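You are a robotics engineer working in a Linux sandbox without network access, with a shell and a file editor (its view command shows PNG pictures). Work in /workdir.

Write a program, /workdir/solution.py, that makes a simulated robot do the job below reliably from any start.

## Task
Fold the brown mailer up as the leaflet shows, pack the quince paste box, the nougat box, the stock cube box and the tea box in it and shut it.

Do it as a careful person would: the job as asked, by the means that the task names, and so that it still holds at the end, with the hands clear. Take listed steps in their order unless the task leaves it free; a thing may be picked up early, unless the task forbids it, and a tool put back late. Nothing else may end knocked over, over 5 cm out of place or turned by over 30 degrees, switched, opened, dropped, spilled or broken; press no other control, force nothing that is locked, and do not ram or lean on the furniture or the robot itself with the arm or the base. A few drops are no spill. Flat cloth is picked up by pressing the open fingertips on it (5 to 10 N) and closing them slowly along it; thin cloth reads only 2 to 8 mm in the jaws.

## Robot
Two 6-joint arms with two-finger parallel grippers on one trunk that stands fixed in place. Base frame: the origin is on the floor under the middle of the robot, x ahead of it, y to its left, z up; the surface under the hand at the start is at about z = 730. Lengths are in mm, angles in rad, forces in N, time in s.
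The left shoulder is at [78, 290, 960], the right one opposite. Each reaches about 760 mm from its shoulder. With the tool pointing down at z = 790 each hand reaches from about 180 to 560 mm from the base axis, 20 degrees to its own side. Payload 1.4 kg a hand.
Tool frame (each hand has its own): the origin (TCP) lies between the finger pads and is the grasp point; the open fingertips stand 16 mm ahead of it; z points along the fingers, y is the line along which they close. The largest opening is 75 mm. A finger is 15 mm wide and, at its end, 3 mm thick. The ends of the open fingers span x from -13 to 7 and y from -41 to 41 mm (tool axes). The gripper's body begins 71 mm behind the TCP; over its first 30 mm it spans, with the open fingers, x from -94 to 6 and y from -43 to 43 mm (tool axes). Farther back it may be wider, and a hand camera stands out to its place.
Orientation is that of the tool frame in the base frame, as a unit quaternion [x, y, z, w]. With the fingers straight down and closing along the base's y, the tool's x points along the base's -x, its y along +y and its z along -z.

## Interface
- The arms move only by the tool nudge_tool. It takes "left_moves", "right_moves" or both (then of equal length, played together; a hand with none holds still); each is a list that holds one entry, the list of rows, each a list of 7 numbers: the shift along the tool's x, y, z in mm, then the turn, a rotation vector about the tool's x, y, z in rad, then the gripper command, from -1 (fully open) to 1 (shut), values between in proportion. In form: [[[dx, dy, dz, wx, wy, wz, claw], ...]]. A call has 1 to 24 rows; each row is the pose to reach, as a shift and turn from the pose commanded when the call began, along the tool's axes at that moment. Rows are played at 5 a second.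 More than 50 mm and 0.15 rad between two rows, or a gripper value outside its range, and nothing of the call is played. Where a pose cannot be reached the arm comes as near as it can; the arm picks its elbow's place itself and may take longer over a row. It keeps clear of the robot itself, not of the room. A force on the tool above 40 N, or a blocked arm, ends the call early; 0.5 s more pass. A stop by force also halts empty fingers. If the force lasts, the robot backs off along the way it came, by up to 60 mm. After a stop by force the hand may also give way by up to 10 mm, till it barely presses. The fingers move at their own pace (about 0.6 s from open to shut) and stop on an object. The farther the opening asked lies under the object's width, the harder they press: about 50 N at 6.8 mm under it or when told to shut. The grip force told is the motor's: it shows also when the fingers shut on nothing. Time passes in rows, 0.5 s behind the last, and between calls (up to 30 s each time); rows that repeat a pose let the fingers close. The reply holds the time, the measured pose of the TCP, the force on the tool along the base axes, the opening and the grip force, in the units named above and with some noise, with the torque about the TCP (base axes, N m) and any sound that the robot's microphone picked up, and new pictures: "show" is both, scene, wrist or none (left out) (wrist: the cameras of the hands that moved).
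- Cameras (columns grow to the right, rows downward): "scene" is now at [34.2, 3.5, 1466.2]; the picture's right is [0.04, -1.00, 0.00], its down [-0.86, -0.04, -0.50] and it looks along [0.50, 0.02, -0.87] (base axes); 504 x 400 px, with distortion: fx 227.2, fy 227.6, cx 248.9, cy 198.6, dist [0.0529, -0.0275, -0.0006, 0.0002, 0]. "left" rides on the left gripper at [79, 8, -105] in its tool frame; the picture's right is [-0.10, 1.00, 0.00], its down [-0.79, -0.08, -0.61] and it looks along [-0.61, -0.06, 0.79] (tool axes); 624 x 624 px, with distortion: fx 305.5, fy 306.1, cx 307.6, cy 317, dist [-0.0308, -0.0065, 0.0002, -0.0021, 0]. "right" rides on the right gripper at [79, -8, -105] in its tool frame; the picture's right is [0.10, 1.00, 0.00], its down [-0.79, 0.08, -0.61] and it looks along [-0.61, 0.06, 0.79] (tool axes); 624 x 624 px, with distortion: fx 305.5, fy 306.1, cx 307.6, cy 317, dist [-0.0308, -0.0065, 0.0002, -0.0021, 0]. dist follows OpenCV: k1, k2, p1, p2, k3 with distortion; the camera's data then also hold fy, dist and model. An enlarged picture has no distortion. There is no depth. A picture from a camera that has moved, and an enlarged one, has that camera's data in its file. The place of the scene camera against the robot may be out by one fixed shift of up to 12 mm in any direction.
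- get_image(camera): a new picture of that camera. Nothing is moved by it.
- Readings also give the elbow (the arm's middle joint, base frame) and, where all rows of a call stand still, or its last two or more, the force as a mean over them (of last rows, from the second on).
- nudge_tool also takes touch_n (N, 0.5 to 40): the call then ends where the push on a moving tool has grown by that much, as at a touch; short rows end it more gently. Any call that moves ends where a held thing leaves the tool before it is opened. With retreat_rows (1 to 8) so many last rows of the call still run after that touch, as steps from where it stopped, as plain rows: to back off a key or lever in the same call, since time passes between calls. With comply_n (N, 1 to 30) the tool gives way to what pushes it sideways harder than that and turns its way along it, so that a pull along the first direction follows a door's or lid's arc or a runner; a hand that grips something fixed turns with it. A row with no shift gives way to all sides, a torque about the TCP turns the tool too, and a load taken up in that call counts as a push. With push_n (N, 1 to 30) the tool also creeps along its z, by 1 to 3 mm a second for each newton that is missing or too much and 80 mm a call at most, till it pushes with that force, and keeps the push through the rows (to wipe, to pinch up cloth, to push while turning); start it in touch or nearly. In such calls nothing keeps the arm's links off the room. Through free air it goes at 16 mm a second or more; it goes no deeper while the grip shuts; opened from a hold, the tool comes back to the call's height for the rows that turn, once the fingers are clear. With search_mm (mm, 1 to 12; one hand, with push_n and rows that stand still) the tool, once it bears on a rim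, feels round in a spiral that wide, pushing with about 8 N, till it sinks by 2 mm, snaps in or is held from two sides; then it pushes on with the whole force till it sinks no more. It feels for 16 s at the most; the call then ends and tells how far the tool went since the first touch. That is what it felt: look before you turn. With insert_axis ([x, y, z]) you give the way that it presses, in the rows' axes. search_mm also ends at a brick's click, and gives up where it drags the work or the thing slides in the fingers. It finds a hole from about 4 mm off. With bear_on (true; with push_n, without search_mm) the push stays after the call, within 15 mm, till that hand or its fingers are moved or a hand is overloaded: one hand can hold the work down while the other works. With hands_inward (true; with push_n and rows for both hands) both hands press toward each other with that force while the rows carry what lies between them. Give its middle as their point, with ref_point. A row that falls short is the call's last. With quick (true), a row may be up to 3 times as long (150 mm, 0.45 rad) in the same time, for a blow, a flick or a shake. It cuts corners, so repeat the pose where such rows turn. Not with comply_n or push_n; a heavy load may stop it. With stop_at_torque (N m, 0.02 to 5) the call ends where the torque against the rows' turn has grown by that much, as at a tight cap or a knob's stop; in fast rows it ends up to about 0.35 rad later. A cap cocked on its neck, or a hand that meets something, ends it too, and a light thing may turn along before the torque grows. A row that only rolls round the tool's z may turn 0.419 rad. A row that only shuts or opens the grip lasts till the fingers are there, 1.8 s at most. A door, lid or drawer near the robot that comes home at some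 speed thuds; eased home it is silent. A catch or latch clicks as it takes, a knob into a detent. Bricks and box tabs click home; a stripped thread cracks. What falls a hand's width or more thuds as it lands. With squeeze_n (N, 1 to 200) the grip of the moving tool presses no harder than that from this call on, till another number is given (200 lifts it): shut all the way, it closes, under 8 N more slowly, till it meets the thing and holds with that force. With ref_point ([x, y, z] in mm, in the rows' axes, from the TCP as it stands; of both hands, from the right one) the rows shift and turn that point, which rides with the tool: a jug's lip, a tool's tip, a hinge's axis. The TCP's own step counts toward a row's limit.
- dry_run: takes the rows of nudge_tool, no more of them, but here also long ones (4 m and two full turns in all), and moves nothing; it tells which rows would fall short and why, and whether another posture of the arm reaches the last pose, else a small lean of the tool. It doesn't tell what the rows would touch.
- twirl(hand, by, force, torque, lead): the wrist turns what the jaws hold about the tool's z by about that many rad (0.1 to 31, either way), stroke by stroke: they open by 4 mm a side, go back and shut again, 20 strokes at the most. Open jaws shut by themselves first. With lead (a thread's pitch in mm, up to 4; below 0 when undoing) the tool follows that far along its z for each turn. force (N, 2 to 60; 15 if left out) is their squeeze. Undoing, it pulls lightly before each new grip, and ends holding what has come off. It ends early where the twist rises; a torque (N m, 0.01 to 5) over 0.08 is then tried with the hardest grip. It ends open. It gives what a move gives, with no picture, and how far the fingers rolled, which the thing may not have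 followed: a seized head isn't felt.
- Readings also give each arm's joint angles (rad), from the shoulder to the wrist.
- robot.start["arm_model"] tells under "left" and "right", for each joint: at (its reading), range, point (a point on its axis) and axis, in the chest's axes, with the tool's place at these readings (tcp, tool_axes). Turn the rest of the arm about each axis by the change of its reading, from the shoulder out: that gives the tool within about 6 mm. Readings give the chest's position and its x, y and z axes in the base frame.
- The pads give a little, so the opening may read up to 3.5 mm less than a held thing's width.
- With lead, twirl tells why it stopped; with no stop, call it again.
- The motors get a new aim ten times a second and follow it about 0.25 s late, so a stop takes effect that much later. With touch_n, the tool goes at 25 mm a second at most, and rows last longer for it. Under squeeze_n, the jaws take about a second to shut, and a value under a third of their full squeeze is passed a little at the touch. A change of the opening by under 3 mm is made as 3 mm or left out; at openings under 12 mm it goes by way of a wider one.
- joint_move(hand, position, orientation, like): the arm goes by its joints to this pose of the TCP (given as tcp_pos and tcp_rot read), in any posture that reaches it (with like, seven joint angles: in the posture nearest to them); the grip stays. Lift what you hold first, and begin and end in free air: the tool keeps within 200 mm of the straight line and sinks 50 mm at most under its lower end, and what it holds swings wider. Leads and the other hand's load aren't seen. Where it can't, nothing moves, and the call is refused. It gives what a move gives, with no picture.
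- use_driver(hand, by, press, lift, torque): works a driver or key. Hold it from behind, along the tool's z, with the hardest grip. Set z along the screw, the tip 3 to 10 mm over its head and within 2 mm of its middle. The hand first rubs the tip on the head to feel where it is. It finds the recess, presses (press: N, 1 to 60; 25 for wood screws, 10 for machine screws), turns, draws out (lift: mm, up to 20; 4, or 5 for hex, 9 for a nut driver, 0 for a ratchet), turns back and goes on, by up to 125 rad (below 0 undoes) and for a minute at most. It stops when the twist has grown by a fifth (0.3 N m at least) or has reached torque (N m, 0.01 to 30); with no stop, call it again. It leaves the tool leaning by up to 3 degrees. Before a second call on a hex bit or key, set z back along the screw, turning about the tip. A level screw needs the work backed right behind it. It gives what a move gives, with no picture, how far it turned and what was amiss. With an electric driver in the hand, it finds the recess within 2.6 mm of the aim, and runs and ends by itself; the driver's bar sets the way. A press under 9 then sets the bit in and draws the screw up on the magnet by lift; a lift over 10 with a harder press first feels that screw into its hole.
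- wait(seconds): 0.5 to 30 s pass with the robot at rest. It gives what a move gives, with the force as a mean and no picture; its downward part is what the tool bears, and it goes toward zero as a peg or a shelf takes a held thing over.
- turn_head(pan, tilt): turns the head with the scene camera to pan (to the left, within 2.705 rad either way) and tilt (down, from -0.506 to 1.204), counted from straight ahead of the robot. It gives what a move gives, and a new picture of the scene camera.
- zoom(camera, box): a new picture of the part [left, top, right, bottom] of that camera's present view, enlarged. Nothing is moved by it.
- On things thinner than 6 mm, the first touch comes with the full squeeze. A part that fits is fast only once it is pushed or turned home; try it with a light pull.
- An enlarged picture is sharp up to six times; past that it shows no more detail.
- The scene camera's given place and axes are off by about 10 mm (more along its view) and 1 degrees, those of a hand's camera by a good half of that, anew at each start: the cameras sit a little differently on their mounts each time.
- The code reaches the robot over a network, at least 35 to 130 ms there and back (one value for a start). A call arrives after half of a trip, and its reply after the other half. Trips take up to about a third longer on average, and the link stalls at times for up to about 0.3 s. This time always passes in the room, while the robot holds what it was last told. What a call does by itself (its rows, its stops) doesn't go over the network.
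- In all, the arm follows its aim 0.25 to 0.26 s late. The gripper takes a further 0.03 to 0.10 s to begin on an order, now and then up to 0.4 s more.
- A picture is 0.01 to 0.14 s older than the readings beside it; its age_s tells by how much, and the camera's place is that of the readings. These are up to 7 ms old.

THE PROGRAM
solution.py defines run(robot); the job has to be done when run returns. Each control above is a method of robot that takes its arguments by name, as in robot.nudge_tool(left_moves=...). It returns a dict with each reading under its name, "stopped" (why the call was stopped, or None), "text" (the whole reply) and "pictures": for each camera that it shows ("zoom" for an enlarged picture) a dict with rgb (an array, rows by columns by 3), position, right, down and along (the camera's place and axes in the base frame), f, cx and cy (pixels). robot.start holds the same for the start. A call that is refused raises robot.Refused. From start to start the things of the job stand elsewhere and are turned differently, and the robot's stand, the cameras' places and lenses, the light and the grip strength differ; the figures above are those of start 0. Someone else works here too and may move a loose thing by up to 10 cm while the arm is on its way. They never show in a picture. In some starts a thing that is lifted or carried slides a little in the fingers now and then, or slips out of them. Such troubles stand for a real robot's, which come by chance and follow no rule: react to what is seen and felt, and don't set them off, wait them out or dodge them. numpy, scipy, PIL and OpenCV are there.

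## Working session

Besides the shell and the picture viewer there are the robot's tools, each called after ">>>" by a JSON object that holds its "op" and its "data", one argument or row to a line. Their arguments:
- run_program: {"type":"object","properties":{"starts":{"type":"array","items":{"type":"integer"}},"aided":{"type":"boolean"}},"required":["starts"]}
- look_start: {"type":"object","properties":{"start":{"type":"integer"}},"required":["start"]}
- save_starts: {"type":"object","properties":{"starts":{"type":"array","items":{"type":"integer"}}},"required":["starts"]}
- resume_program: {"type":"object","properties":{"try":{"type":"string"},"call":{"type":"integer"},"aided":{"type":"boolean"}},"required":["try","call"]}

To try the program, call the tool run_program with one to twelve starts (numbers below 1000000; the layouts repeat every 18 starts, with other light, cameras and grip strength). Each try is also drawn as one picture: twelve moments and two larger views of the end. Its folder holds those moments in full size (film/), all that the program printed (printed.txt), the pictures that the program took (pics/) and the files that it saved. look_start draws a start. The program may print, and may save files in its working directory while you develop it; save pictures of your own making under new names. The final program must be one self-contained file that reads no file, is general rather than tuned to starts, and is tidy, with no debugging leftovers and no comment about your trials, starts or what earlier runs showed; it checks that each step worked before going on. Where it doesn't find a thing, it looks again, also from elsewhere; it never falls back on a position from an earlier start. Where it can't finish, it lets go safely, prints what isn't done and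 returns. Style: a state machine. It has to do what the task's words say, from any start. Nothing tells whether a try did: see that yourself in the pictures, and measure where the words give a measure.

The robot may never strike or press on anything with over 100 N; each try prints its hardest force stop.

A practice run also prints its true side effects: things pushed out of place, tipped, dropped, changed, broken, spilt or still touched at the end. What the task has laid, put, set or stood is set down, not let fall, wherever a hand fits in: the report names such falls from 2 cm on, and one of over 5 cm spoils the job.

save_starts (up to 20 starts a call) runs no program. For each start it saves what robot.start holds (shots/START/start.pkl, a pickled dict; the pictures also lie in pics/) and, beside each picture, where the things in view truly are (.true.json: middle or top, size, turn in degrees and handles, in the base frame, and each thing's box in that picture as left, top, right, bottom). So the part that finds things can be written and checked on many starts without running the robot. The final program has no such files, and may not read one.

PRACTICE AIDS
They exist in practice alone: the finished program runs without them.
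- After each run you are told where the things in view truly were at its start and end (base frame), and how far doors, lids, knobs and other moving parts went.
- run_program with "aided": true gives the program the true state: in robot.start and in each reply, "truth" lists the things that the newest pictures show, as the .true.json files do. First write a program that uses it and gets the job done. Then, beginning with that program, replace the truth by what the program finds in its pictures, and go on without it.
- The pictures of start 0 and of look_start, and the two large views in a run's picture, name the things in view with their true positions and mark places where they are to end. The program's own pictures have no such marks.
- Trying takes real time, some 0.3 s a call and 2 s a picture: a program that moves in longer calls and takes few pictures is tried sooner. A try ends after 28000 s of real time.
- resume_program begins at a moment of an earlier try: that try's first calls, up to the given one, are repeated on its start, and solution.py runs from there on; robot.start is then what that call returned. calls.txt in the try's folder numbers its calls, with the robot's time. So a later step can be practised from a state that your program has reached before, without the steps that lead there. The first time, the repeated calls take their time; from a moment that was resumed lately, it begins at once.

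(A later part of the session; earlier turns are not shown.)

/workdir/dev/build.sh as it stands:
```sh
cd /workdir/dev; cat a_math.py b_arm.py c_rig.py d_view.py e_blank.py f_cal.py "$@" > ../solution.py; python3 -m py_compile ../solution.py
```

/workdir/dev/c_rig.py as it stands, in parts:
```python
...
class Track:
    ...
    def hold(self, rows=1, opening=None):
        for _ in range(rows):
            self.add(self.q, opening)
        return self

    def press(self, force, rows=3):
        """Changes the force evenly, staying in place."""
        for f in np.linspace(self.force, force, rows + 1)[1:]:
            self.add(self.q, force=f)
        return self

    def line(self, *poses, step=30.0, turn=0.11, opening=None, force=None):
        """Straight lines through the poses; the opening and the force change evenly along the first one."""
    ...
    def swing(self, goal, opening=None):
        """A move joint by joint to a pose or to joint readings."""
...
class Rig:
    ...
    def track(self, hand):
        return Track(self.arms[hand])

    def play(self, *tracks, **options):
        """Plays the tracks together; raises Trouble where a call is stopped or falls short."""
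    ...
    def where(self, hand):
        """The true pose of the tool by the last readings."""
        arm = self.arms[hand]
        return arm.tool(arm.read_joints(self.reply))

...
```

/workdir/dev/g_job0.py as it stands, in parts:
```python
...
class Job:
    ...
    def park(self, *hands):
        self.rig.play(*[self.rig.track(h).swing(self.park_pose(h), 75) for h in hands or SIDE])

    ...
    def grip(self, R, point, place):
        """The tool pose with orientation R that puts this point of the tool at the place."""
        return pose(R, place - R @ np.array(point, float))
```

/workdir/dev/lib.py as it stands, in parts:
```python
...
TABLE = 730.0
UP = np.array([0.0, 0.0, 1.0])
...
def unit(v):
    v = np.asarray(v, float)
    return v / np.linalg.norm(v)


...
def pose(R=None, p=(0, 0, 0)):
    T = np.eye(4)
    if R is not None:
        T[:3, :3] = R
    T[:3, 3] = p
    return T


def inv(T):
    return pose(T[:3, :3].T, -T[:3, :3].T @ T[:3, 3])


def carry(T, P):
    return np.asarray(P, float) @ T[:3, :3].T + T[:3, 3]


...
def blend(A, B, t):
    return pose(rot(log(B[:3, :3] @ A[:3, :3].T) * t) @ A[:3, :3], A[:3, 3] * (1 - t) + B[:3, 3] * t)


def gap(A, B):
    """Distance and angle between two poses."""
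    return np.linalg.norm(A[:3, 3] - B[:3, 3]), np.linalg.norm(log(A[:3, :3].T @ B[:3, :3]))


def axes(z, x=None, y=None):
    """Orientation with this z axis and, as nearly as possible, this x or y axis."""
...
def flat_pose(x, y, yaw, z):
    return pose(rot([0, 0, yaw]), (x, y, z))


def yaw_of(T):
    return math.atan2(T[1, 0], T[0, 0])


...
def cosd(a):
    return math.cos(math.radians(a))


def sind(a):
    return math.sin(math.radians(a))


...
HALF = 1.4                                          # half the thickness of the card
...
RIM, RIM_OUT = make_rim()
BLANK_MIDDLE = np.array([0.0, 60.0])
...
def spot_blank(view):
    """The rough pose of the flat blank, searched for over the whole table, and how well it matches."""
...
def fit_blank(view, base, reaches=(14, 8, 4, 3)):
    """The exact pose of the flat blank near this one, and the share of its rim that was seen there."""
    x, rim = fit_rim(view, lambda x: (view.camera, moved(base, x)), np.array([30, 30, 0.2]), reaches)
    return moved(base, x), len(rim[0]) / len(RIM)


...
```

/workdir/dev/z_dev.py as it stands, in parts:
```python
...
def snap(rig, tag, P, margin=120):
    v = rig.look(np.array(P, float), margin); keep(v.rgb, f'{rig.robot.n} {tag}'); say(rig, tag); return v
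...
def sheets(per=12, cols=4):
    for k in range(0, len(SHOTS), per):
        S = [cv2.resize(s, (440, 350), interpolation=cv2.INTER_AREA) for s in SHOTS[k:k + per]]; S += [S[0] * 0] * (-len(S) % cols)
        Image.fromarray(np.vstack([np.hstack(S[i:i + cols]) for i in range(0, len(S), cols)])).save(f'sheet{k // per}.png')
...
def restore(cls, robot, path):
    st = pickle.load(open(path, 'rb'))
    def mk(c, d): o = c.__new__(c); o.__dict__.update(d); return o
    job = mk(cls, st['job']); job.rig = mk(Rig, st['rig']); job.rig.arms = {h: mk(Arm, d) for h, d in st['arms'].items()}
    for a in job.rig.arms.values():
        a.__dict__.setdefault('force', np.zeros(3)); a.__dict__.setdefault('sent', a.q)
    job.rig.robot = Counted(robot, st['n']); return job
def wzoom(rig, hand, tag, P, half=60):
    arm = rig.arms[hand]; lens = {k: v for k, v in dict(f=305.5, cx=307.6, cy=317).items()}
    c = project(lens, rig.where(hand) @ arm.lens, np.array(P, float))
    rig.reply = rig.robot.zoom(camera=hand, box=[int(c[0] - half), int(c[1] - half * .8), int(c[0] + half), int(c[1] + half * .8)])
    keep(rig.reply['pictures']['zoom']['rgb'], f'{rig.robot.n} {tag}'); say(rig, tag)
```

```bash
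cd /workdir/dev; cat e_blank.py f_cal.py g_job0.py z_dev.py x9.py
```

```text
# ---------------------------------------------------------------- the mailer

HALF = 1.4                                          # half the thickness of the card


def mirror(points, u=1, v=1):
    return [(a * u, b * v) for a, b in points]


def make_panels():
    """name: (parent, point on the crease, crease axis, outline), with u to the right and v toward the lid."""
    ear = [(95, 59.5), (143.5, 59.5), (147.2, 63.2), (147.2, 95.2), (122.3, 109.3), (95, 110.8)]
    wing = [(87.5, 116.5), (95.5, 117.8), (103.3, 121.5), (109.8, 126.8), (119.5, 137.4), (127.5, 149),
            (135.2, 163.6), (135.2, 200.5), (87.5, 216.8)]
    tuck = [(82.5, 223.3), (82.5, 253), (81.2, 260.5), (75.2, 269), (68.4, 273), (60, 274.6)]
    front = [(95, -56.5), (95, -112.9), (10.8, -112.9), (8.8, -106.8), (4, -102.5)]
    outer = [(98.2, 56.5), (104, 57.9), (155.4, 57.9)]
    top = [(155.4, 53.6), (162.2, 53.6)]
    inner = [(162.2, 53.6), (217, 50.6), (217, 40.3), (219.9, 38), (219.9, 20.5), (217, 18.3)]
    panels = {
        "base": (None, None, None, [(-98.2, -56.5), (98.2, -56.5), (98.2, 56.5), (-98.2, 56.5)]),
        "front": ("base", (0, -56.5), (-1, 0), front + mirror(front, -1)[::-1]),
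        "back": ("base", (0, 56.5), (1, 0), [(-95, 56.5), (95, 56.5), (95, 113.8), (-95, 113.8)]),
        "lid": ("back", (0, 113.8), (1, 0), [(-87.5, 113.8), (87.5, 113.8), (87.5, 223.3), (-87.5, 223.3)]),
        "tuck": ("lid", (0, 223.3), (1, 0), tuck + mirror(tuck, -1)[::-1])}
    for hand, side in SIDE.items():
        s = -side
        panels[hand + " front ear"] = ("front", (95 * s, 0), (0, -s), mirror(ear, s, -1))
        panels[hand + " back ear"] = ("back", (95 * s, 0), (0, -s), mirror(ear, s))
        panels[hand + " wing"] = ("lid", (87.1 * s, 0), (0, -s), mirror(wing, s))
        parent = "base"
        for name, half in ((" outer", outer), (" top", top), (" inner", inner)):
            panels[hand + name] = (parent, (half[0][0] * s, 0), (0, -s), mirror(half, s) + mirror(half, s, -1)[::-1])
            parent = hand + name
    return panels


PANELS = make_panels()


def panel_poses(base, angles):
    """For each panel, the transform from the flat blank to the room; angles in degrees."""
    poses = {"base": base}
    for name, (parent, point, axis, _) in PANELS.items():
        if parent:
            fold = hinge(np.r_[point, 0.0], np.r_[axis, 0.0], math.radians(angles.get(name, 0)))
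            poses[name] = poses[parent] @ fold
    return poses


def blank_mask(points_per_mm, centre, size, yaw=0.0):
    """The flat blank turned by yaw about a point of it that lies mid-picture; rows follow x."""
    mask = np.zeros((size, size), "u1")
    for _, _, _, outline in PANELS.values():
        xy = (np.array(outline) - centre) @ rot([0, 0, yaw])[:2, :2].T * points_per_mm + size // 2
        cv2.fillPoly(mask, [xy[:, ::-1].round().astype("i4")], 1)
    return mask


def make_rim():
    """Points on the flat blank's rim, with their outward directions."""
    mask, points, normals = blank_mask(4, (0, 0), 2400), [], []
    for _, _, _, outline in PANELS.values():
        for a, b in zip(np.array(outline, float), np.roll(outline, -1, 0)):
            length = np.linalg.norm(b - a)
            if length < 5:
                continue
            t, count = (b - a) / length, int(length / 4)
            for n in (np.array([t[1], -t[0]]), np.array([-t[1], t[0]])):
                for f in (np.arange(count) + 0.5) / count:
                    p = a + t * (1.5 + f * (length - 3))
                    card = [mask[tuple(((p + n * d) * 4 + 1200).astype(int))] for d in (-1, 1, 2, 4, 6, 8)]
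                    if card[0] and not any(card[1:]):
                        points.append([*p, HALF])
                        normals.append([*n, 0])
    return np.array(points), np.array(normals)


RIM, RIM_OUT = make_rim()
BLANK_MIDDLE = np.array([0.0, 60.0])


def find_rim(view, camera, base, reach):
    """Where the flat blank's rim shows within reach pixels of its expected place."""
    P, N = carry(base, RIM), RIM_OUT @ base[:3, :3].T
    at = view.project(P, camera)
    t = view.project(P + np.cross(N, UP), camera) - at
    n = np.c_[t[:, 1], -t[:, 0]] / (np.linalg.norm(t, axis=1)[:, None] + 1e-9)
    n *= np.sign(((view.project(P + N, camera) - at) * n).sum(1))[:, None]
    s = np.arange(-reach - 3, reach + 3.01, 0.5)
    profile = sample(view.warmth, at[:, None] + s[None, :, None] * n[:, None])
    fall, s = profile[:, :-4] - profile[:, 4:], s[2:-2]
    k = np.argmax((fall * (1 - 0.3 * (s / (reach + 2)) ** 2))[:, 4:-4], 1) + 4
    i, around = np.arange(len(at)), np.arange(-4, 5)
    weight = np.clip(fall[i[:, None], k[:, None] + around] - 0.4 * fall[i, k][:, None], 1e-6, None)
    edge = at + (s[k] + (weight * around * 0.5).sum(1) / weight.sum(1))[:, None] * n
    card, beside = sample(view.grey, edge - 3 * n), sample(view.grey, edge + 3 * n)
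    good = view.inside(edge) & (fall[i, k] > 0.1 * card + 3) & (beside > 0.55 * card)
    good &= (P - camera[:3, 3]) @ camera[:3, 2] > 20
    return RIM[good], edge[good], n[good]


def rim_misses(view, camera, base, rim):
    points, edge, n = rim
    return ((view.project(carry(base, points), camera) - edge) * n).sum(1)


def fit_rim(view, model, spread, reaches):
    """Fits model(x) -> (camera, base) to the rim; x is expected within spread of zero. Gives x and the rim found."""
    x = np.zeros(len(spread))
    for reach in reaches:
        rim = find_rim(view, *model(x), reach)
        if len(rim[0]) < 25:
            return x, tuple(part[:0] for part in rim)
        x = least_squares(lambda x: np.r_[rim_misses(view, *model(x), rim), x / spread * reach / 8], x,
                          loss="cauchy", f_scale=reach / 6, x_scale=spread).x
    good = np.abs(rim_misses(view, *model(x), rim)) < 1
    return x, tuple(part[good] for part in rim)


def spot_blank(view):
    """The rough pose of the flat blank, searched for over the whole table, and how well it matches."""
    x, y = np.arange(-200, 1100, 5.0), np.arange(-900, 900, 5.0)
    card = view.from_above(view.likeness(TINTS["card"]), x, y, TABLE + 2 * HALF)
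    best = (-1e9,)
    for yaw in np.radians(np.arange(0, 360, 4)):
        mask = blank_mask(0.2, BLANK_MIDDLE, 111, yaw)
        pattern = (2.0 * mask - cv2.dilate(mask, np.ones((11, 11), "u1"))).astype("f4")
        _, score, _, (j, i) = cv2.minMaxLoc(cv2.matchTemplate(card, pattern, cv2.TM_CCORR))
        best = max(best, (score / mask.sum(), x[i + 55], y[j + 55], yaw))
    return flat_pose(*best[1:], TABLE + HALF) @ pose(None, (*-BLANK_MIDDLE, 0)), best[0]


def moved(base, x):
    return base @ flat_pose(*x, 0)


def fit_blank(view, base, reaches=(14, 8, 4, 3)):
    """The exact pose of the flat blank near this one, and the share of its rim that was seen there."""
    x, rim = fit_rim(view, lambda x: (view.camera, moved(base, x)), np.array([30, 30, 0.2]), reaches)
    return moved(base, x), len(rim[0]) / len(RIM)


# ---------------------------------------------------------------- calibration on the flat blank

ERROR_SPREAD = np.r_[15, 15, 8, np.radians([0.7, 1.2, 1.2]), np.radians([1.5, 1.5, 3, 1.5]),
                     2, 2, 2, np.radians([0.7, 0.7, 2.5]), 5, 5, 9, np.radians([0.5, 0.5, 0.5])]
OPEN_TIPS = np.array([[5.0, -38.8, 16.0], [5.0, 38.8, 16.0]])


def settle_eye(view, base):
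    """The scene camera's pose and the blank's that agree with the picture and with the table's height."""
    spread = np.r_[8, 8, 14, np.radians([0.8, 0.8, 0.8]), 60, 60, 0.5]
    x, rim = fit_rim(view, lambda x: (view.camera @ twist(x[:6]), moved(base, x[6:])), spread, (16, 10, 6, 4, 3, 3))
    return view.camera @ twist(x[:6]), moved(base, x[6:]), len(rim[0]) / len(RIM)


def find_tips(arm, views):
    """The pixels of the two open fingertips, which stay dark in all of a hand's pictures."""
    brightest = np.max([v.grey for v in views], 0)
    tips = []
    for guess in project(views[0].lens, arm.mount, OPEN_TIPS):
        x, y = (guess - 25).round().astype(int)
        window = cv2.resize(brightest[y:y + 50, x:x + 50], None, fx=4, fy=4, interpolation=cv2.INTER_CUBIC)
        dark = np.percentile(window, 5)
        _, labels, stats, _ = cv2.connectedComponentsWithStats((window < dark + 0.35 * (np.median(window) - dark)).astype("u1"))
        rows, columns = np.nonzero(labels == 1 + np.argmax(stats[1:, cv2.CC_STAT_AREA]))
        top = rows < rows.min() + 8
        tips.append(np.array([x, y]) + (np.array([columns[top].mean(), rows.min()]) + 0.5) / 4 - 0.5)
    return np.array(tips)


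def calibrate(arm, views):
    """Fits the arm's errors to hand pictures of the flat blank; each view has its joints and the blank's pose."""
    tips, used = find_tips(arm, views), []

    def misses(x):
        arm.set_errors(x)
        parts = [rim_misses(v, arm.tool(v.joints) @ arm.lens, v.base, v.rim) * 6 / math.sqrt(len(v.rim[0])) for v in used]
        tip_miss = project(views[0].lens, arm.lens, OPEN_TIPS) - tips
        return np.concatenate([*parts, tip_miss.ravel() * 3, x / ERROR_SPREAD])

    spread = np.r_[15, 15, 15, 0.06, 0.06, 0.06]
    for _ in range(2):
        for view in views:
            if view in used:
                continue
            camera = arm.tool(view.joints) @ arm.lens
            reaches = (20, 12, 8, 4, 3) if len(used) > 1 else (50, 35, 25, 15, 8, 4, 3)
            view.rim = fit_rim(view, lambda x: (camera @ twist(x), view.base), spread, reaches)[1]
            if len(view.rim[0]) > 90:
                used.append(view)
                arm.set_errors(least_squares(misses, arm.errors, x_scale=ERROR_SPREAD, max_nfev=6).x)
    worst = max((np.std(rim_misses(v, arm.tool(v.joints) @ arm.lens, v.base, v.rim)) for v in used), default=9)
    return len(used), worst


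def tilted(azimuth, tilt, roll=0.0):
    """Tool leaning from straight down toward the azimuth (degrees), then rolled about its own z."""
    return rot(np.array([sind(azimuth), -cosd(azimuth), 0]) * math.radians(tilt)) @ DOWN @ rot([0, 0, math.radians(roll)])


class Job:
    def __init__(self, robot):
        self.rig = Rig(robot)
        self.base = None

    def park_pose(self, hand):
        return pose(DOWN, (290, 470 * SIDE[hand], 960))

    def park(self, *hands):
        self.rig.play(*[self.rig.track(h).swing(self.park_pose(h), 75) for h in hands or SIDE])

    def survey(self):
        rig = self.rig
        self.park()
        view = rig.look([(150, -650, TABLE), (150, 650, TABLE), (800, -650, TABLE), (800, 650, TABLE)])
        base, score = spot_blank(view)
        view = rig.look(carry(base, RIM), 40)
        rig.eye, self.base, share = settle_eye(view, base)
        print('blank', self.base[:3, 3], math.degrees(yaw_of(self.base)), score, share)

    def calibrate(self):
        rig = self.rig
        x, y = carry(self.base, (*BLANK_MIDDLE, 0))[:2]
        x = min(x, 440)
        for hand, s in SIDE.items():
            views = []
            for dx, dy, z, azimuth, tilt, roll in ((-120, 60, 900, 0, 0, 0), (-30, 170, 850, 0, 0, 85), (-70, 190, 810, -90, 50, 0),
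                                                   (-160, 40, 820, -20, 45, 70), (-60, -60, 830, -90, 15, -60),
                                                   (-140, 0, 820, 0, 35, -50), (-30, 60, 840, -150, 25, 10),
                                                   (-90, 20, 800, 0, 0, 20)):
                try:
                    track = rig.track(hand).swing(pose(tilted(s * azimuth, tilt, s * roll), (max(x + dx, 310), y + s * dy, z)))
                except Trouble as e:
                    print(e)
                    continue
                balls = [track.arm.balls(q, 75) for q, _, _ in track.rows]
                if min(body_room(b) for b in balls) < 25 or min((b[:, 2] - b[:, 3]).min() for b in balls) < TABLE + 35:
                    print('skip', dx, dy); continue
                rig.play(track.hold(2), show="wrist")
                views.append(rig.hand_view(hand))
                views[-1].base = self.base
                keep(views[-1].rgb, hand); print(rig.lag(hand), end='')
            self.park(hand)
            print(hand, calibrate(rig.arms[hand], views), [len(v.rim[0]) for v in views])

    def at(self, u, v, w):
        return carry(self.base, (u, v, w - HALF))

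    def way(self, u, v, w):
        return self.base[:3, :3] @ np.array([u, v, w], float)

    def grip(self, R, point, place):
        """The tool pose with orientation R that puts this point of the tool at the place."""
        return pose(R, place - R @ np.array(point, float))

# ================================================================ development harness
import pickle, time, os
from PIL import Image
np.set_printoptions(precision=1, suppress=True, linewidth=190)
SHORT = {'front wall':'front','back wall':'back','lid':'lid','tuck flap':'tuck'}
for _h in SIDE:
    SHORT.update({_h+' outer wall':_h+' outer',_h+' wall top':_h+' top',_h+' inner wall':_h+' inner',_h+' lid wing':_h+' wing',_h+' front ear':_h+' front ear',_h+' back ear':_h+' back ear'})
def abbr(n): return n.replace('left ','L').replace('right ','R').replace('front ear','fe').replace('back ear','be')
class Counted:
    def __init__(s, robot, n=0):
        s.r = robot; s.n = n; s.start = robot.start; s.Refused = robot.Refused; s.ang = {}; s.truth = {}
    def __getattr__(s, name):
        f = getattr(s.r, name)
        def g(**k):
            s.n += 1
            r = f(**k)
            ex = [l for l in r['text'].split('\n') if not l.startswith(('left_','right_','time','chest','head','left joints','right joints')) and l.strip() and name!='dry_run']
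            if ex and name not in ('zoom','get_image'): print('   <%d>'%s.n, ' | '.join(ex)[:300])
            return r
        return g
def truth(reply):
    th = {t['name']: t for t in reply.get('truth', [])}
    return th, {SHORT[n[13:]]: t['now'] for n, t in th.items() if 'now' in t}
def say(rig, tag=''):
    th, ang = truth(rig.reply); m = th.get('brown mailer', {})
    print(f'[{rig.robot.n}] {tag}', m.get('centre'), m.get('yaw'), m.get('tilt'), ' '.join(f'{abbr(n)}={a:.0f}' for n, a in sorted(ang.items()) if abs(a) > .6))
def sketch(view, im, base=None, ang={}, col=(0,255,255)):
    for n, T in panel_poses(base, ang).items():
        P = np.array(PANELS[n][3], float); P = np.c_[P, np.zeros(len(P))]
        cv2.polylines(im, [np.round(view.project(carry(T, P)) * 8).astype('i4')], True, col, 1, cv2.LINE_AA, 3)
SHOTS = []
def keep(im, tag):
    im = (255 * (im / 255.) ** .75).astype('u1'); cv2.putText(im, tag, (4, 16), 0, .55, (255, 255, 0), 2); SHOTS.append(cv2.resize(im, (int(400*im.shape[1]/im.shape[0]),400), interpolation=cv2.INTER_AREA))
def snap(rig, tag, P, margin=120):
    v = rig.look(np.array(P, float), margin); keep(v.rgb, f'{rig.robot.n} {tag}'); say(rig, tag); return v
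def wsnap(rig, hand, tag):
    rig.reply = rig.robot.get_image(camera=hand); keep(rig.reply['pictures'][hand]['rgb'][60:460,60:564], f'{rig.robot.n} {tag} {hand}'); say(rig, tag)
def sheets(per=12, cols=4):
    for k in range(0, len(SHOTS), per):
        S = [cv2.resize(s, (440, 350), interpolation=cv2.INTER_AREA) for s in SHOTS[k:k + per]]; S += [S[0] * 0] * (-len(S) % cols)
        Image.fromarray(np.vstack([np.hstack(S[i:i + cols]) for i in range(0, len(S), cols)])).save(f'sheet{k // per}.png')
def checkpoint(job, name):
    r = job.rig.robot; job.rig.robot = None; rep = job.rig.reply
    job.rig.reply = {k: v for k, v in rep.items() if k != 'pictures'}
    def plain(o): return dict(o.__dict__)
    st = dict(job=dict(plain(job), rig=None), rig=dict(plain(job.rig), arms=None), arms={h: plain(a) for h, a in job.rig.arms.items()}, n=r.n)
    pickle.dump(st, open(f'ck_{name}.pkl', 'wb')); job.rig.robot = r; job.rig.reply = rep; print(f'CHECKPOINT {name} call {r.n} t={rep["time"]}')
def restore(cls, robot, path):
    st = pickle.load(open(path, 'rb'))
    def mk(c, d): o = c.__new__(c); o.__dict__.update(d); return o
    job = mk(cls, st['job']); job.rig = mk(Rig, st['rig']); job.rig.arms = {h: mk(Arm, d) for h, d in st['arms'].items()}
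    for a in job.rig.arms.values():
        a.__dict__.setdefault('force', np.zeros(3)); a.__dict__.setdefault('sent', a.q)
    job.rig.robot = Counted(robot, st['n']); return job
def wzoom(rig, hand, tag, P, half=60):
    arm = rig.arms[hand]; lens = {k: v for k, v in dict(f=305.5, cx=307.6, cy=317).items()}
    c = project(lens, rig.where(hand) @ arm.lens, np.array(P, float))
    rig.reply = rig.robot.zoom(camera=hand, box=[int(c[0] - half), int(c[1] - half * .8), int(c[0] + half), int(c[1] + half * .8)])
    keep(rig.reply['pictures']['zoom']['rgb'], f'{rig.robot.n} {tag}'); say(rig, tag)
def run(robot):
    job = restore(Job, robot, '/workdir/runs/008_start11/ck_cal.pkl'); rig = job.rig
    try:
        at, way = job.at, job.way
        R = axes(way(0.6, -0.1, -1), x=way(0, -1, 0))
        pin = lambda w: job.grip(R, (0, 0, 16), at(-45, -50, w))
        rig.play(rig.track('left').swing(pin(60), 0).line(pin(12), step=15).hold(2))
        rig.play(rig.track('left').line(pin(3), step=3).press((0,0,-18)).hold(2)); print(rig.lag('left'), rig.reply['left_contact_force'])
        a, W, H = 72, 60, 5
        e, out, xdir = ((147.2, -80), np.array([1., 0]), (0, -1, 0))
        R = axes(way(*(-out * cosd(a)), -sind(a)), x=way(*xdir)); low = -np.sign(R[2, 1])
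        tip = lambda d, w: job.grip(R, (0, low * (W / 2), 16), at(*(e + out * d), w + 3 * cosd(a)))
        push = lambda h, up: way(*(-out * h), up)
        arc = lambda th, r: (-52.2 + r * cosd(th), r * sind(th))
        def go(tag, *P, step=3, pic=False, F=None, rows=0, hold=2):
            t = rig.track('right').line(*[tip(*p) for p in P], step=step, force=None if rows else F)
            if rows: t.press(F, rows)
            rig.play(t.hold(hold))
            T = inv(job.base) @ rig.where('right'); p = carry(T, (0, low * (W / 2), 16)) + [0, 0, HALF]; f = np.array(rig.reply['right_contact_force']) @ job.base[:3,:3]
            print(tag, 'd,w', np.array([(p[:2] - e) @ out, p[2] - 3 * cosd(a)]), 'H,V', np.array([f[:2] @ out, f[2]]), end=' ')
            snap(rig, f'{tag}', at(110, -80, 20), 60)
            if not pic: SHOTS.pop()
        rig.play(rig.track('right').swing(tip(10, 40), W))
        go('above', (6, 7), step=12)
        go('down', (6, 0))
        go('butt', (-7, 0))
        go('load', (-1, 0), F=push(H, -2), step=2)
        go('up', F=push(H, 1.0), rows=2, hold=0)
        go('up', arc(10, 51), arc(20, 51), arc(30, 50), hold=0, pic=True)
        go('in', (-20, 15), F=push(0, 0), pic=True)
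        go('45', (-35, 8), pic=True)
        go('rel', (5, 3))
        go('60', (-20, 3), (-46, 8), pic=True)
        go('rel', (5, 3), pic=True)
        go('75', (-20, 3), (-48, 12), (-47, 30), pic=True)
        go('rel', (5, 8), pic=True)
        rig.reply = rig.robot.wait(seconds=30); snap(rig, 'wait', at(110, -80, 20), 60); SHOTS.pop()
        rig.play(rig.track('right').line(tip(25, 10), tip(25, 70)).hold(4, 0)); W = 0; a = 82
        R = axes(way(-0.15, 0, -1), x=way(0, -1, 0))
        go('pre', (15, 70), (15, 6), step=15)
        go('pre', (-20, 6), (-35, 20), step=5)
        for th in (90, 105, 120, 135, 150, 170):
            go(f'{th}', (-30, 15), *[arc(t - 6, 38) for t in np.linspace(70, th, 6)], step=6, pic=True)
            go('rel', arc(90, 40), (-10, 15), step=8)
        rig.reply = rig.robot.wait(seconds=10); snap(rig, 'wait', at(110, -80, 20), 60)
        for k in range(3):
            rig.reply = rig.robot.wait(seconds=30); snap(rig, 'wait', at(110, -80, 20), 60); SHOTS.pop()
    finally:
        sheets()
```

View /workdir/start0/pics/000_scene.png

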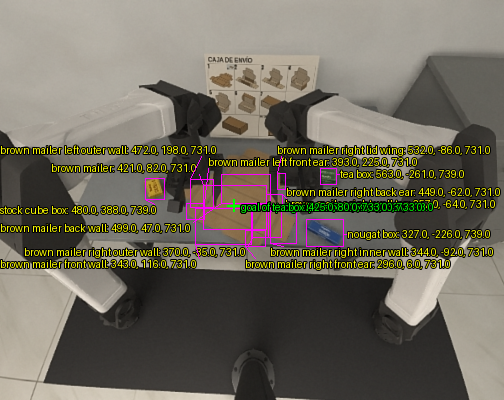

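```bash
cd /workdir; ls; ls runs; ls *.png dev/*.png 2>/dev/null; cat dev/x12.py dev/m1.py; cat shots/11/pics/000_scene.true.json | head -c 3500
```

```text
__pycache__
dev
pics
runs
shots
solution.py
start0
002_start1
003_start15
004_start15
005_start10
005_start11
005_start14
006_start11
007_start12
008_start11
009_start11
010_start11
011_start11
012_start11
013_start11
014_start11
015_start11
016_start11
017_start11
018_start11
019_start11
020_start11
def run(robot):
    job = restore(Job, robot, '/workdir/runs/008_start11/ck_cal.pkl'); rig = job.rig
    try:
        at, way = job.at, job.way
        R = axes(way(-0.7, 0.1, -1), x=way(0, -1, 0))
        pin = lambda w: job.grip(R, (0, 0, 16), at(85, 0, w))
        rig.play(rig.track('right').swing(pin(60), 0).line(pin(12), step=15).line(pin(3), step=3).press((0,0,-12)).hold(2))
        a, W = 82, 60
        R = axes(way(cosd(a), 0, -sind(a)), x=way(0, -1, 0)); low = -np.sign(R[2, 1])
        tip = lambda u, w: job.grip(R, (0, low * (W / 2 + 1.4), 16), at(u, 29.5, w))
        def go(tag, *P, step=3, pic=True, F=None):
            rig.play(rig.track('left').line(*[tip(*p) for p in P], step=step, force=F).hold(2))
            T = inv(job.base) @ rig.where('left'); print(tag, carry(T, (0, low * (W / 2 + 1.4), 16)) + [0, 0, HALF], np.array(rig.reply['left_contact_force']) @ job.base[:3,:3], end=' ')
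            wzoom(rig, 'left', tag, carry(rig.where('left'), (0, low * (W / 2), 16)), 52)
        rig.play(rig.track('left').swing(tip(-86, 50), W))
        go('above', (-86, 10), step=12)
        go('down', (-86, 2.5), F=(0, 0, -1))
        for u in (-88, -90, -92, -94, -96, -98, -101, -104, -90, -80):
            go(f'u{u}', (u, 2.5))
    finally:
        sheets()
from lib import *
import pickle, json
from PIL import Image
ims=[]
for s in range(18):
    st=pickle.load(open(f'../shots/{s}/start.pkl','rb')); tr={t['name']:t for t in json.load(open(f'../shots/{s}/pics/000_scene.true.json'))['things']}
    p=st['pictures']['scene']; v=View(p,camera_pose(p))
    x=np.arange(900,50,-3.);y=np.arange(660,-660,-3.)
    im=v.from_above(v.rgb,x,y,TABLE).copy()
    px=lambda P:np.c_[(660-P[:,1])/3,(900-P[:,0])/3].round().astype('i4')
    m=tr['brown mailer'];B=flat_pose(*m['centre'][:2],np.radians(m['yaw']),731.4)
    for n,(a,b,c,o) in PANELS.items(): cv2.polylines(im,[px(carry(B,np.c_[o,np.zeros(len(o))]))],True,(255,160,0),1)
    for n,c in (('quince paste box',(255,0,0)),('nougat box',(0,0,255)),('stock cube box',(255,255,0)),('tea box',(0,255,0))):
        t=tr[n];T=flat_pose(*t['centre'][:2],np.radians(t['yaw']),740);a,b,_=np.array(t['size'])/2
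        cv2.fillPoly(im,[px(carry(T,[(a,b,0),(-a,b,0),(-a,-b,0),(a,-b,0)]))],c)
    for X in range(100,900,100): cv2.putText(im,str(X),(0,(900-X)//3+3),0,.3,(0,255,255)); cv2.line(im,(20,(900-X)//3),(30,(900-X)//3),(0,255,255))
    cv2.putText(im,str(s),(400,20),0,.7,(255,255,255),2)
    ims.append(im)
ims+=[ims[0]*0]*2
Image.fromarray(np.vstack([np.hstack(ims[i:i+4]) for i in range(0,20,4)])).save('/tmp/map.png')
{"time_s": 0.0, "things": [{"name": "brown mailer", "centre": [392.0, 9.0, 731.0], "size": [196.0, 113.0, 3.0], "yaw": -80.0, "tilt": 0, "foot_top_z": [730.0, 733.0], "box": [199, 236, 262, 279]}, {"name": "quince paste box", "centre": [584.0, 423.0, 739.0], "size": [80.0, 52.0, 19.0], "yaw": 153.0, "tilt": 0, "foot_top_z": [730.0, 749.0]}, {"name": "brown mailer inside", "top": [396.0, 10.0, 733.0], "size": [152.0, 86.0], "yaw": -80.0}, {"name": "nougat box", "centre": [426.0, -305.0, 739.0], "size": [110.0, 36.0, 18.0], "yaw": -129.0, "tilt": 0, "foot_top_z": [730.0, 748.0], "box": [299, 227, 331, 251]}, {"name": "stock cube box", "centre": [591.0, 259.0, 739.0], "size": [74.0, 50.0, 18.0], "yaw": -99.0, "tilt": 0, "foot_top_z": [730.0, 748.0], "box": [152, 208, 175, 221]}, {"name": "tea box", "centre": [580.0, -180.0, 739.0], "size": [72.0, 54.0, 19.0], "yaw": -139.0, "tilt": 0, "foot_top_z": [730.0, 749.0]}, {"name": "brown mailer left inner wall", "centre": [360.0, 197.0, 731.0], "handles": [[356.0, 217.0, 731.0]], "moves": "turns", "axis": [0.99, 0.17, 0.0], "pivot": [364.0, 169.0, 731.0], "now": 0.0, "shut_open": [90.0, 0.0], "box": [164, 254, 184, 288]}, {"name": "brown mailer left wall top", "centre": [365.0, 166.0, 731.0], "moves": "turns", "axis": [0.99, 0.17, 0.0], "pivot": [366.0, 163.0, 731.0], "now": 0.0, "shut_open": [90.0, 0.0], "box": [181, 254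, 186, 284]}, {"name": "brown mailer left outer wall", "centre": [370.0, 135.0, 731.0], "moves": "turns", "axis": [0.99, 0.17, 0.0], "pivot": [375.0, 106.0, 731.0], "now": -0.0, "shut_open": [90.0, 0.0], "box": [183, 248, 204, 284]}, {"name": "brown mailer left front ear", "centre": [289.0, 113.0, 731.0], "handles": [[290.0, 133.0, 731.0]], "moves": "turns", "axis": [0.99, 0.17, 0.0], "pivot": [291.0, 88.0, 731.0], "now": -0.0, "shut_open": [90.0, 0.0], "box": [189, 280, 207, 298]}, {"name": "brown mailer left back ear", "centre": [454.0, 142.0, 731.0], "handles": [[447.0, 160.0, 731.0]], "moves": "turns", "axis": [0.99, 0.17, 0.0], "pivot": [460.0, 118.0, 731.0], "now": 0.0, "shut_open": [90.0, 0.0], "box": [185, 235, 200, 251]}, {"name": "brown mailer right front ear", "centre": [330.0, -123.0, 731.0], "handles": [[337.0, -141.0, 731.0]], "moves": "turns", "axis": [-0.99, -0.17, 0.0], "pivot": [324.0, -99.0, 731.0], "now": -0.0, "shut_open": [90.0, 0.0], "box": [261, 261, 278, 280]}, {"name": "brown mailer front wall", "centre": [309.0, -5.0, 731.0], "moves": "turns", "axis": [-0.17, 0.99, 0.0], "pivot": [336.0, 0.0, 731.0], "now": 0.0, "shut_open": [90.0, 0.0], "box": [205, 264, 266, 297]}, {"name": "brown mailer right outer wall", "centre": [414.0, -116.0, 731.0], "moves": "turns", "axis": [-0.99, -0.17, 0.0], "pivot": [409.0, -87.0, 731.0], "now": -0.0, "shut_open": [90.0, 0.0], "box": [253, 238, 278, 264]}, {"name": "brown mailer left lid wing", "centre": [541.0, 145.0, 731.0], "handles": [[549.0, 166.0, 731.0]], "moves": "turns", "axis": [0.99, 0.17, 0.0], "pivot": [542.0, 124.0, 731.0], "now": 0.0, "shut_open": [90.0, 0.0], "box": [185, 213, 200, 234]}, {"name": "brown mailer right wall top", "centre": [419.0, -147.0, 731.0], "moves": "turns", "axis": [-0.99, -0.17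, 0.0], "pivot": [419.0, -144.0, 731.0], "now": 0.0, "shut_open": [90.0, 0.0], "box": [269, 239, 278, 259]}]}
```

```bash
cd /workdir; ls runs/002_start1 runs/002_start1/pics | head -40; ls pics | head; ls /tmp/*.png
```

```text
runs/002_start1:
pics

runs/002_start1/pics:
000_left.json
000_left.png
000_right.json
000_right.png
000_scene.json
000_scene.png
/tmp/a.png
/tmp/bl.png
/tmp/leaf.png
/tmp/map.png
/tmp/rect.png
/tmp/sc0.png
/tmp/sc1.png
```

View /tmp/leaf.png

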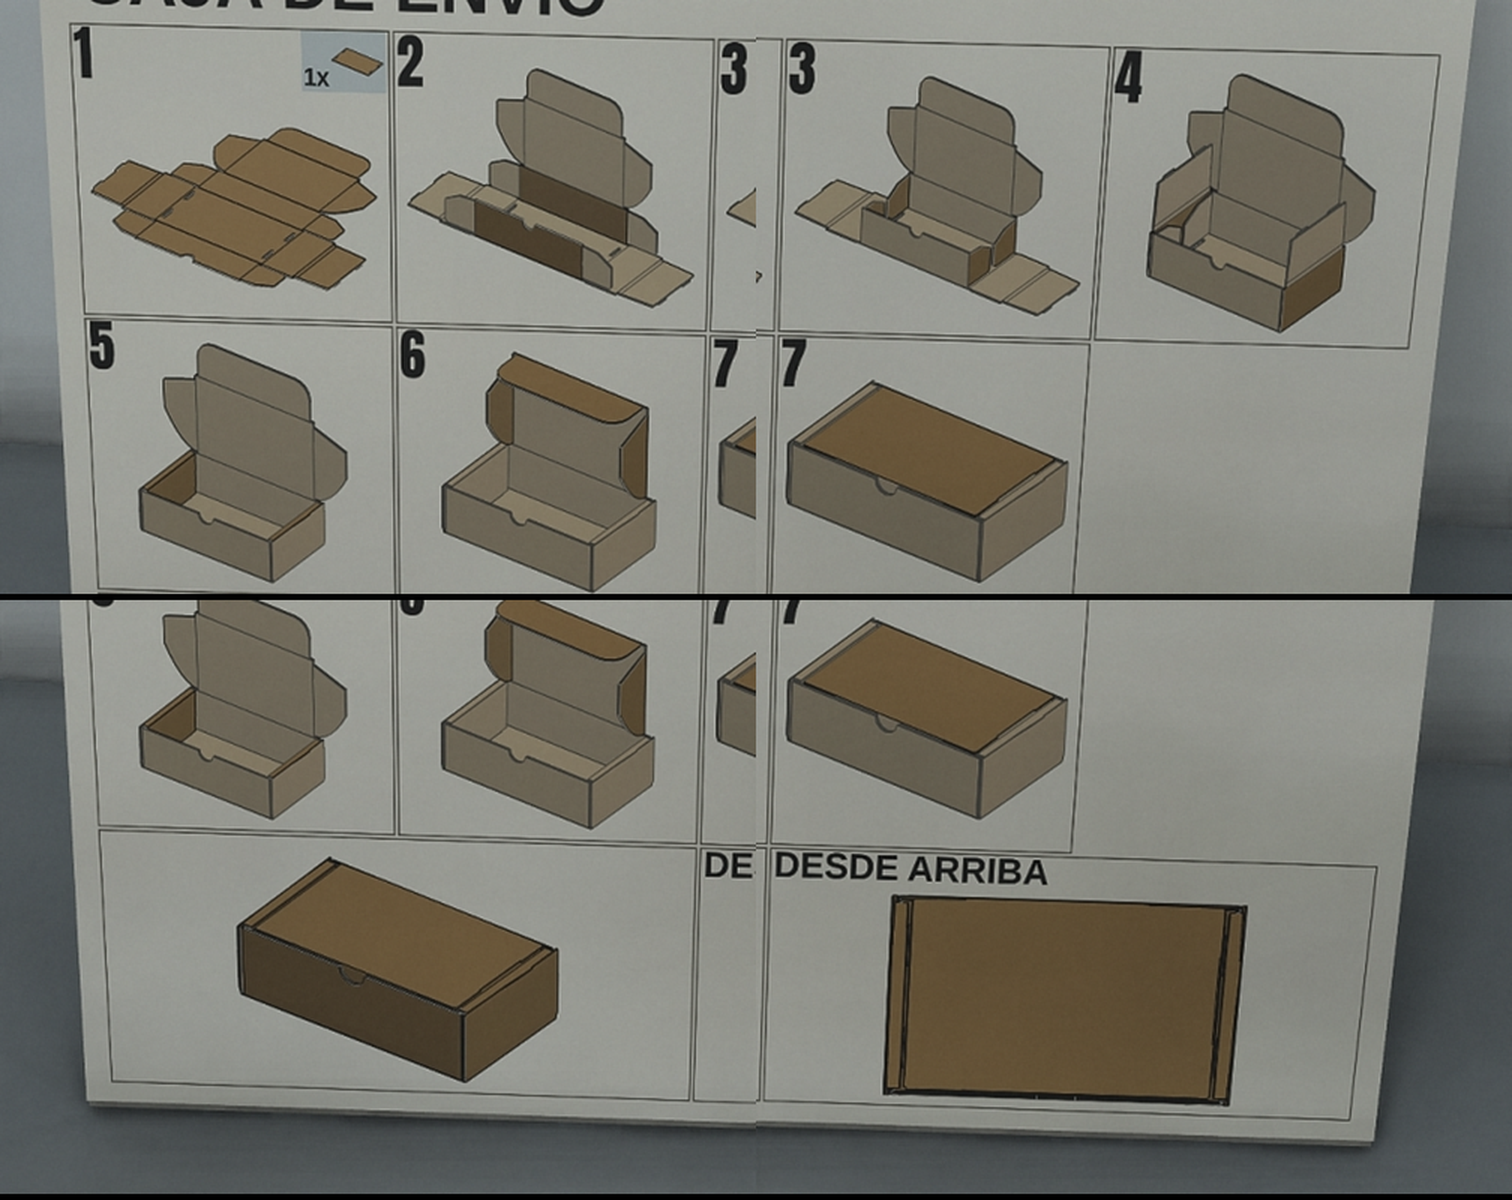

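View /tmp/map.png

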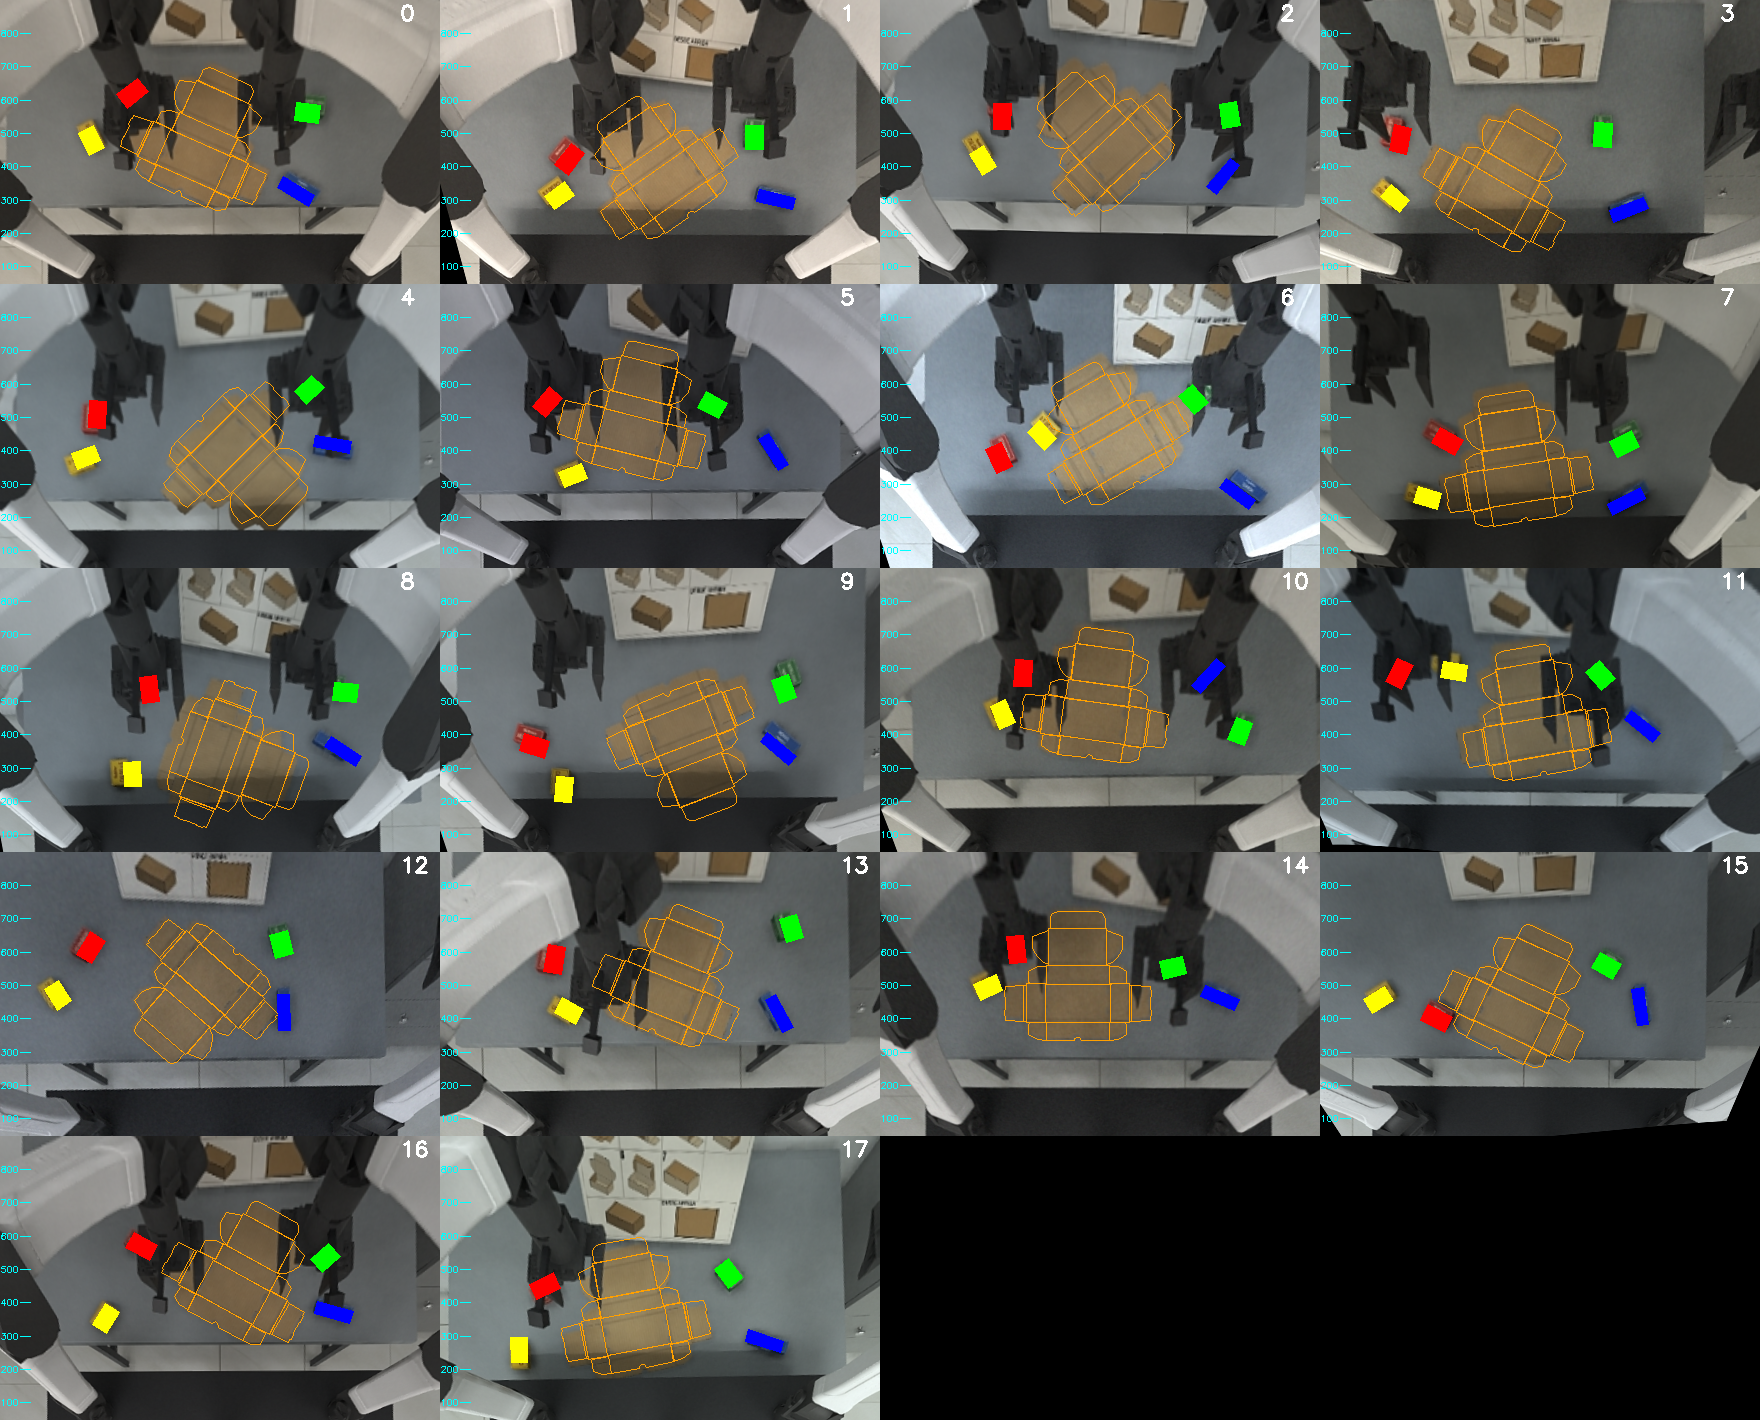

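```bash
cd /workdir/dev; cat > x13.py <<'EOF'
def run(robot):
    job = restore(Job, robot, '/workdir/runs/008_start11/ck_cal.pkl'); rig = job.rig
    try:
        def shift(hand, su, sv, goal, N=3.0, W=14, tilt=9, flip=1, lean=1):
            base = job.base
            R = axes(np.array([lean * su * sind(tilt), 0, -cosd(tilt)]), x=np.array([0, -flip, 0.]))
            low = -np.sign(R[2, 1]); key = (0, low * (W / 2 + 1.4), 16)
            local = lambda du, w: job.grip(R, key, np.array([su * 91.7 + du, sv * 29.5, w - HALF]))
            rig.play(rig.track(hand).swing(base @ local(0, 50), W).line(base @ local(0, 10), step=12).hold(2))
            rig.play(rig.track(hand).line(base @ local(0, 1), step=3).press((0, 0, -N), 2).line(base @ local(-3, 1), base @ local(3, 1), base @ local(0, 1), step=3).hold(2))
            print('in', carry(inv(base) @ rig.where(hand), key) + [0, 0, HALF])
            wzoom(rig, hand, 'in', carry(rig.where(hand), key), 52)
            mid = pose(None, (*BLANK_MIDDLE, 0))
            d, a = gap(base @ mid, goal @ mid); n = int(max(d, a * 120) / 6) + 1
            P = [blend(base @ mid, goal @ mid, i / n) @ inv(mid) @ local(0, 1) for i in range(n + 1)]
            t = rig.track(hand)
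            for A, B in zip(P, P[1:]):
                t.line(B, force=0.5 * N * unit(carry(B, key) - carry(A, key)) - N * UP)
            rig.play(t.hold(2))
            print('end', carry(inv(goal) @ rig.where(hand), key) + [0, 0, HALF], rig.reply[hand + '_contact_force'])
            wzoom(rig, hand, 'end', carry(rig.where(hand), key), 52)
            rig.play(rig.track(hand).press((0, 0, 0), 2).line(goal @ local(0, 60), step=15)); job.park(hand)
            view = snap(rig, 'after', carry(goal, RIM), 60)
            b, score = spot_blank(view); job.base, share = fit_blank(view, b)
            print('goal', goal[:2, 3], math.degrees(yaw_of(goal)), 'got', job.base[:2, 3], math.degrees(yaw_of(job.base)), share)
        P = lambda x, y, psi: flat_pose(x, y, math.radians(psi - 90), TABLE + HALF)
        shift('right', 1, 1, P(390, -30, 70))
        shift('left', -1, 1, P(370, 0, 0), N=2)
        shift('left', -1, 1, P(400, 50, -70), N=5)
        shift('right', 1, 1, P(350, 0, -20), N=3, lean=-1)
    finally:
        sheets()
EOF
sh build.sh g_job0.py z_dev.py x13.py
```

```text
(no output)
```

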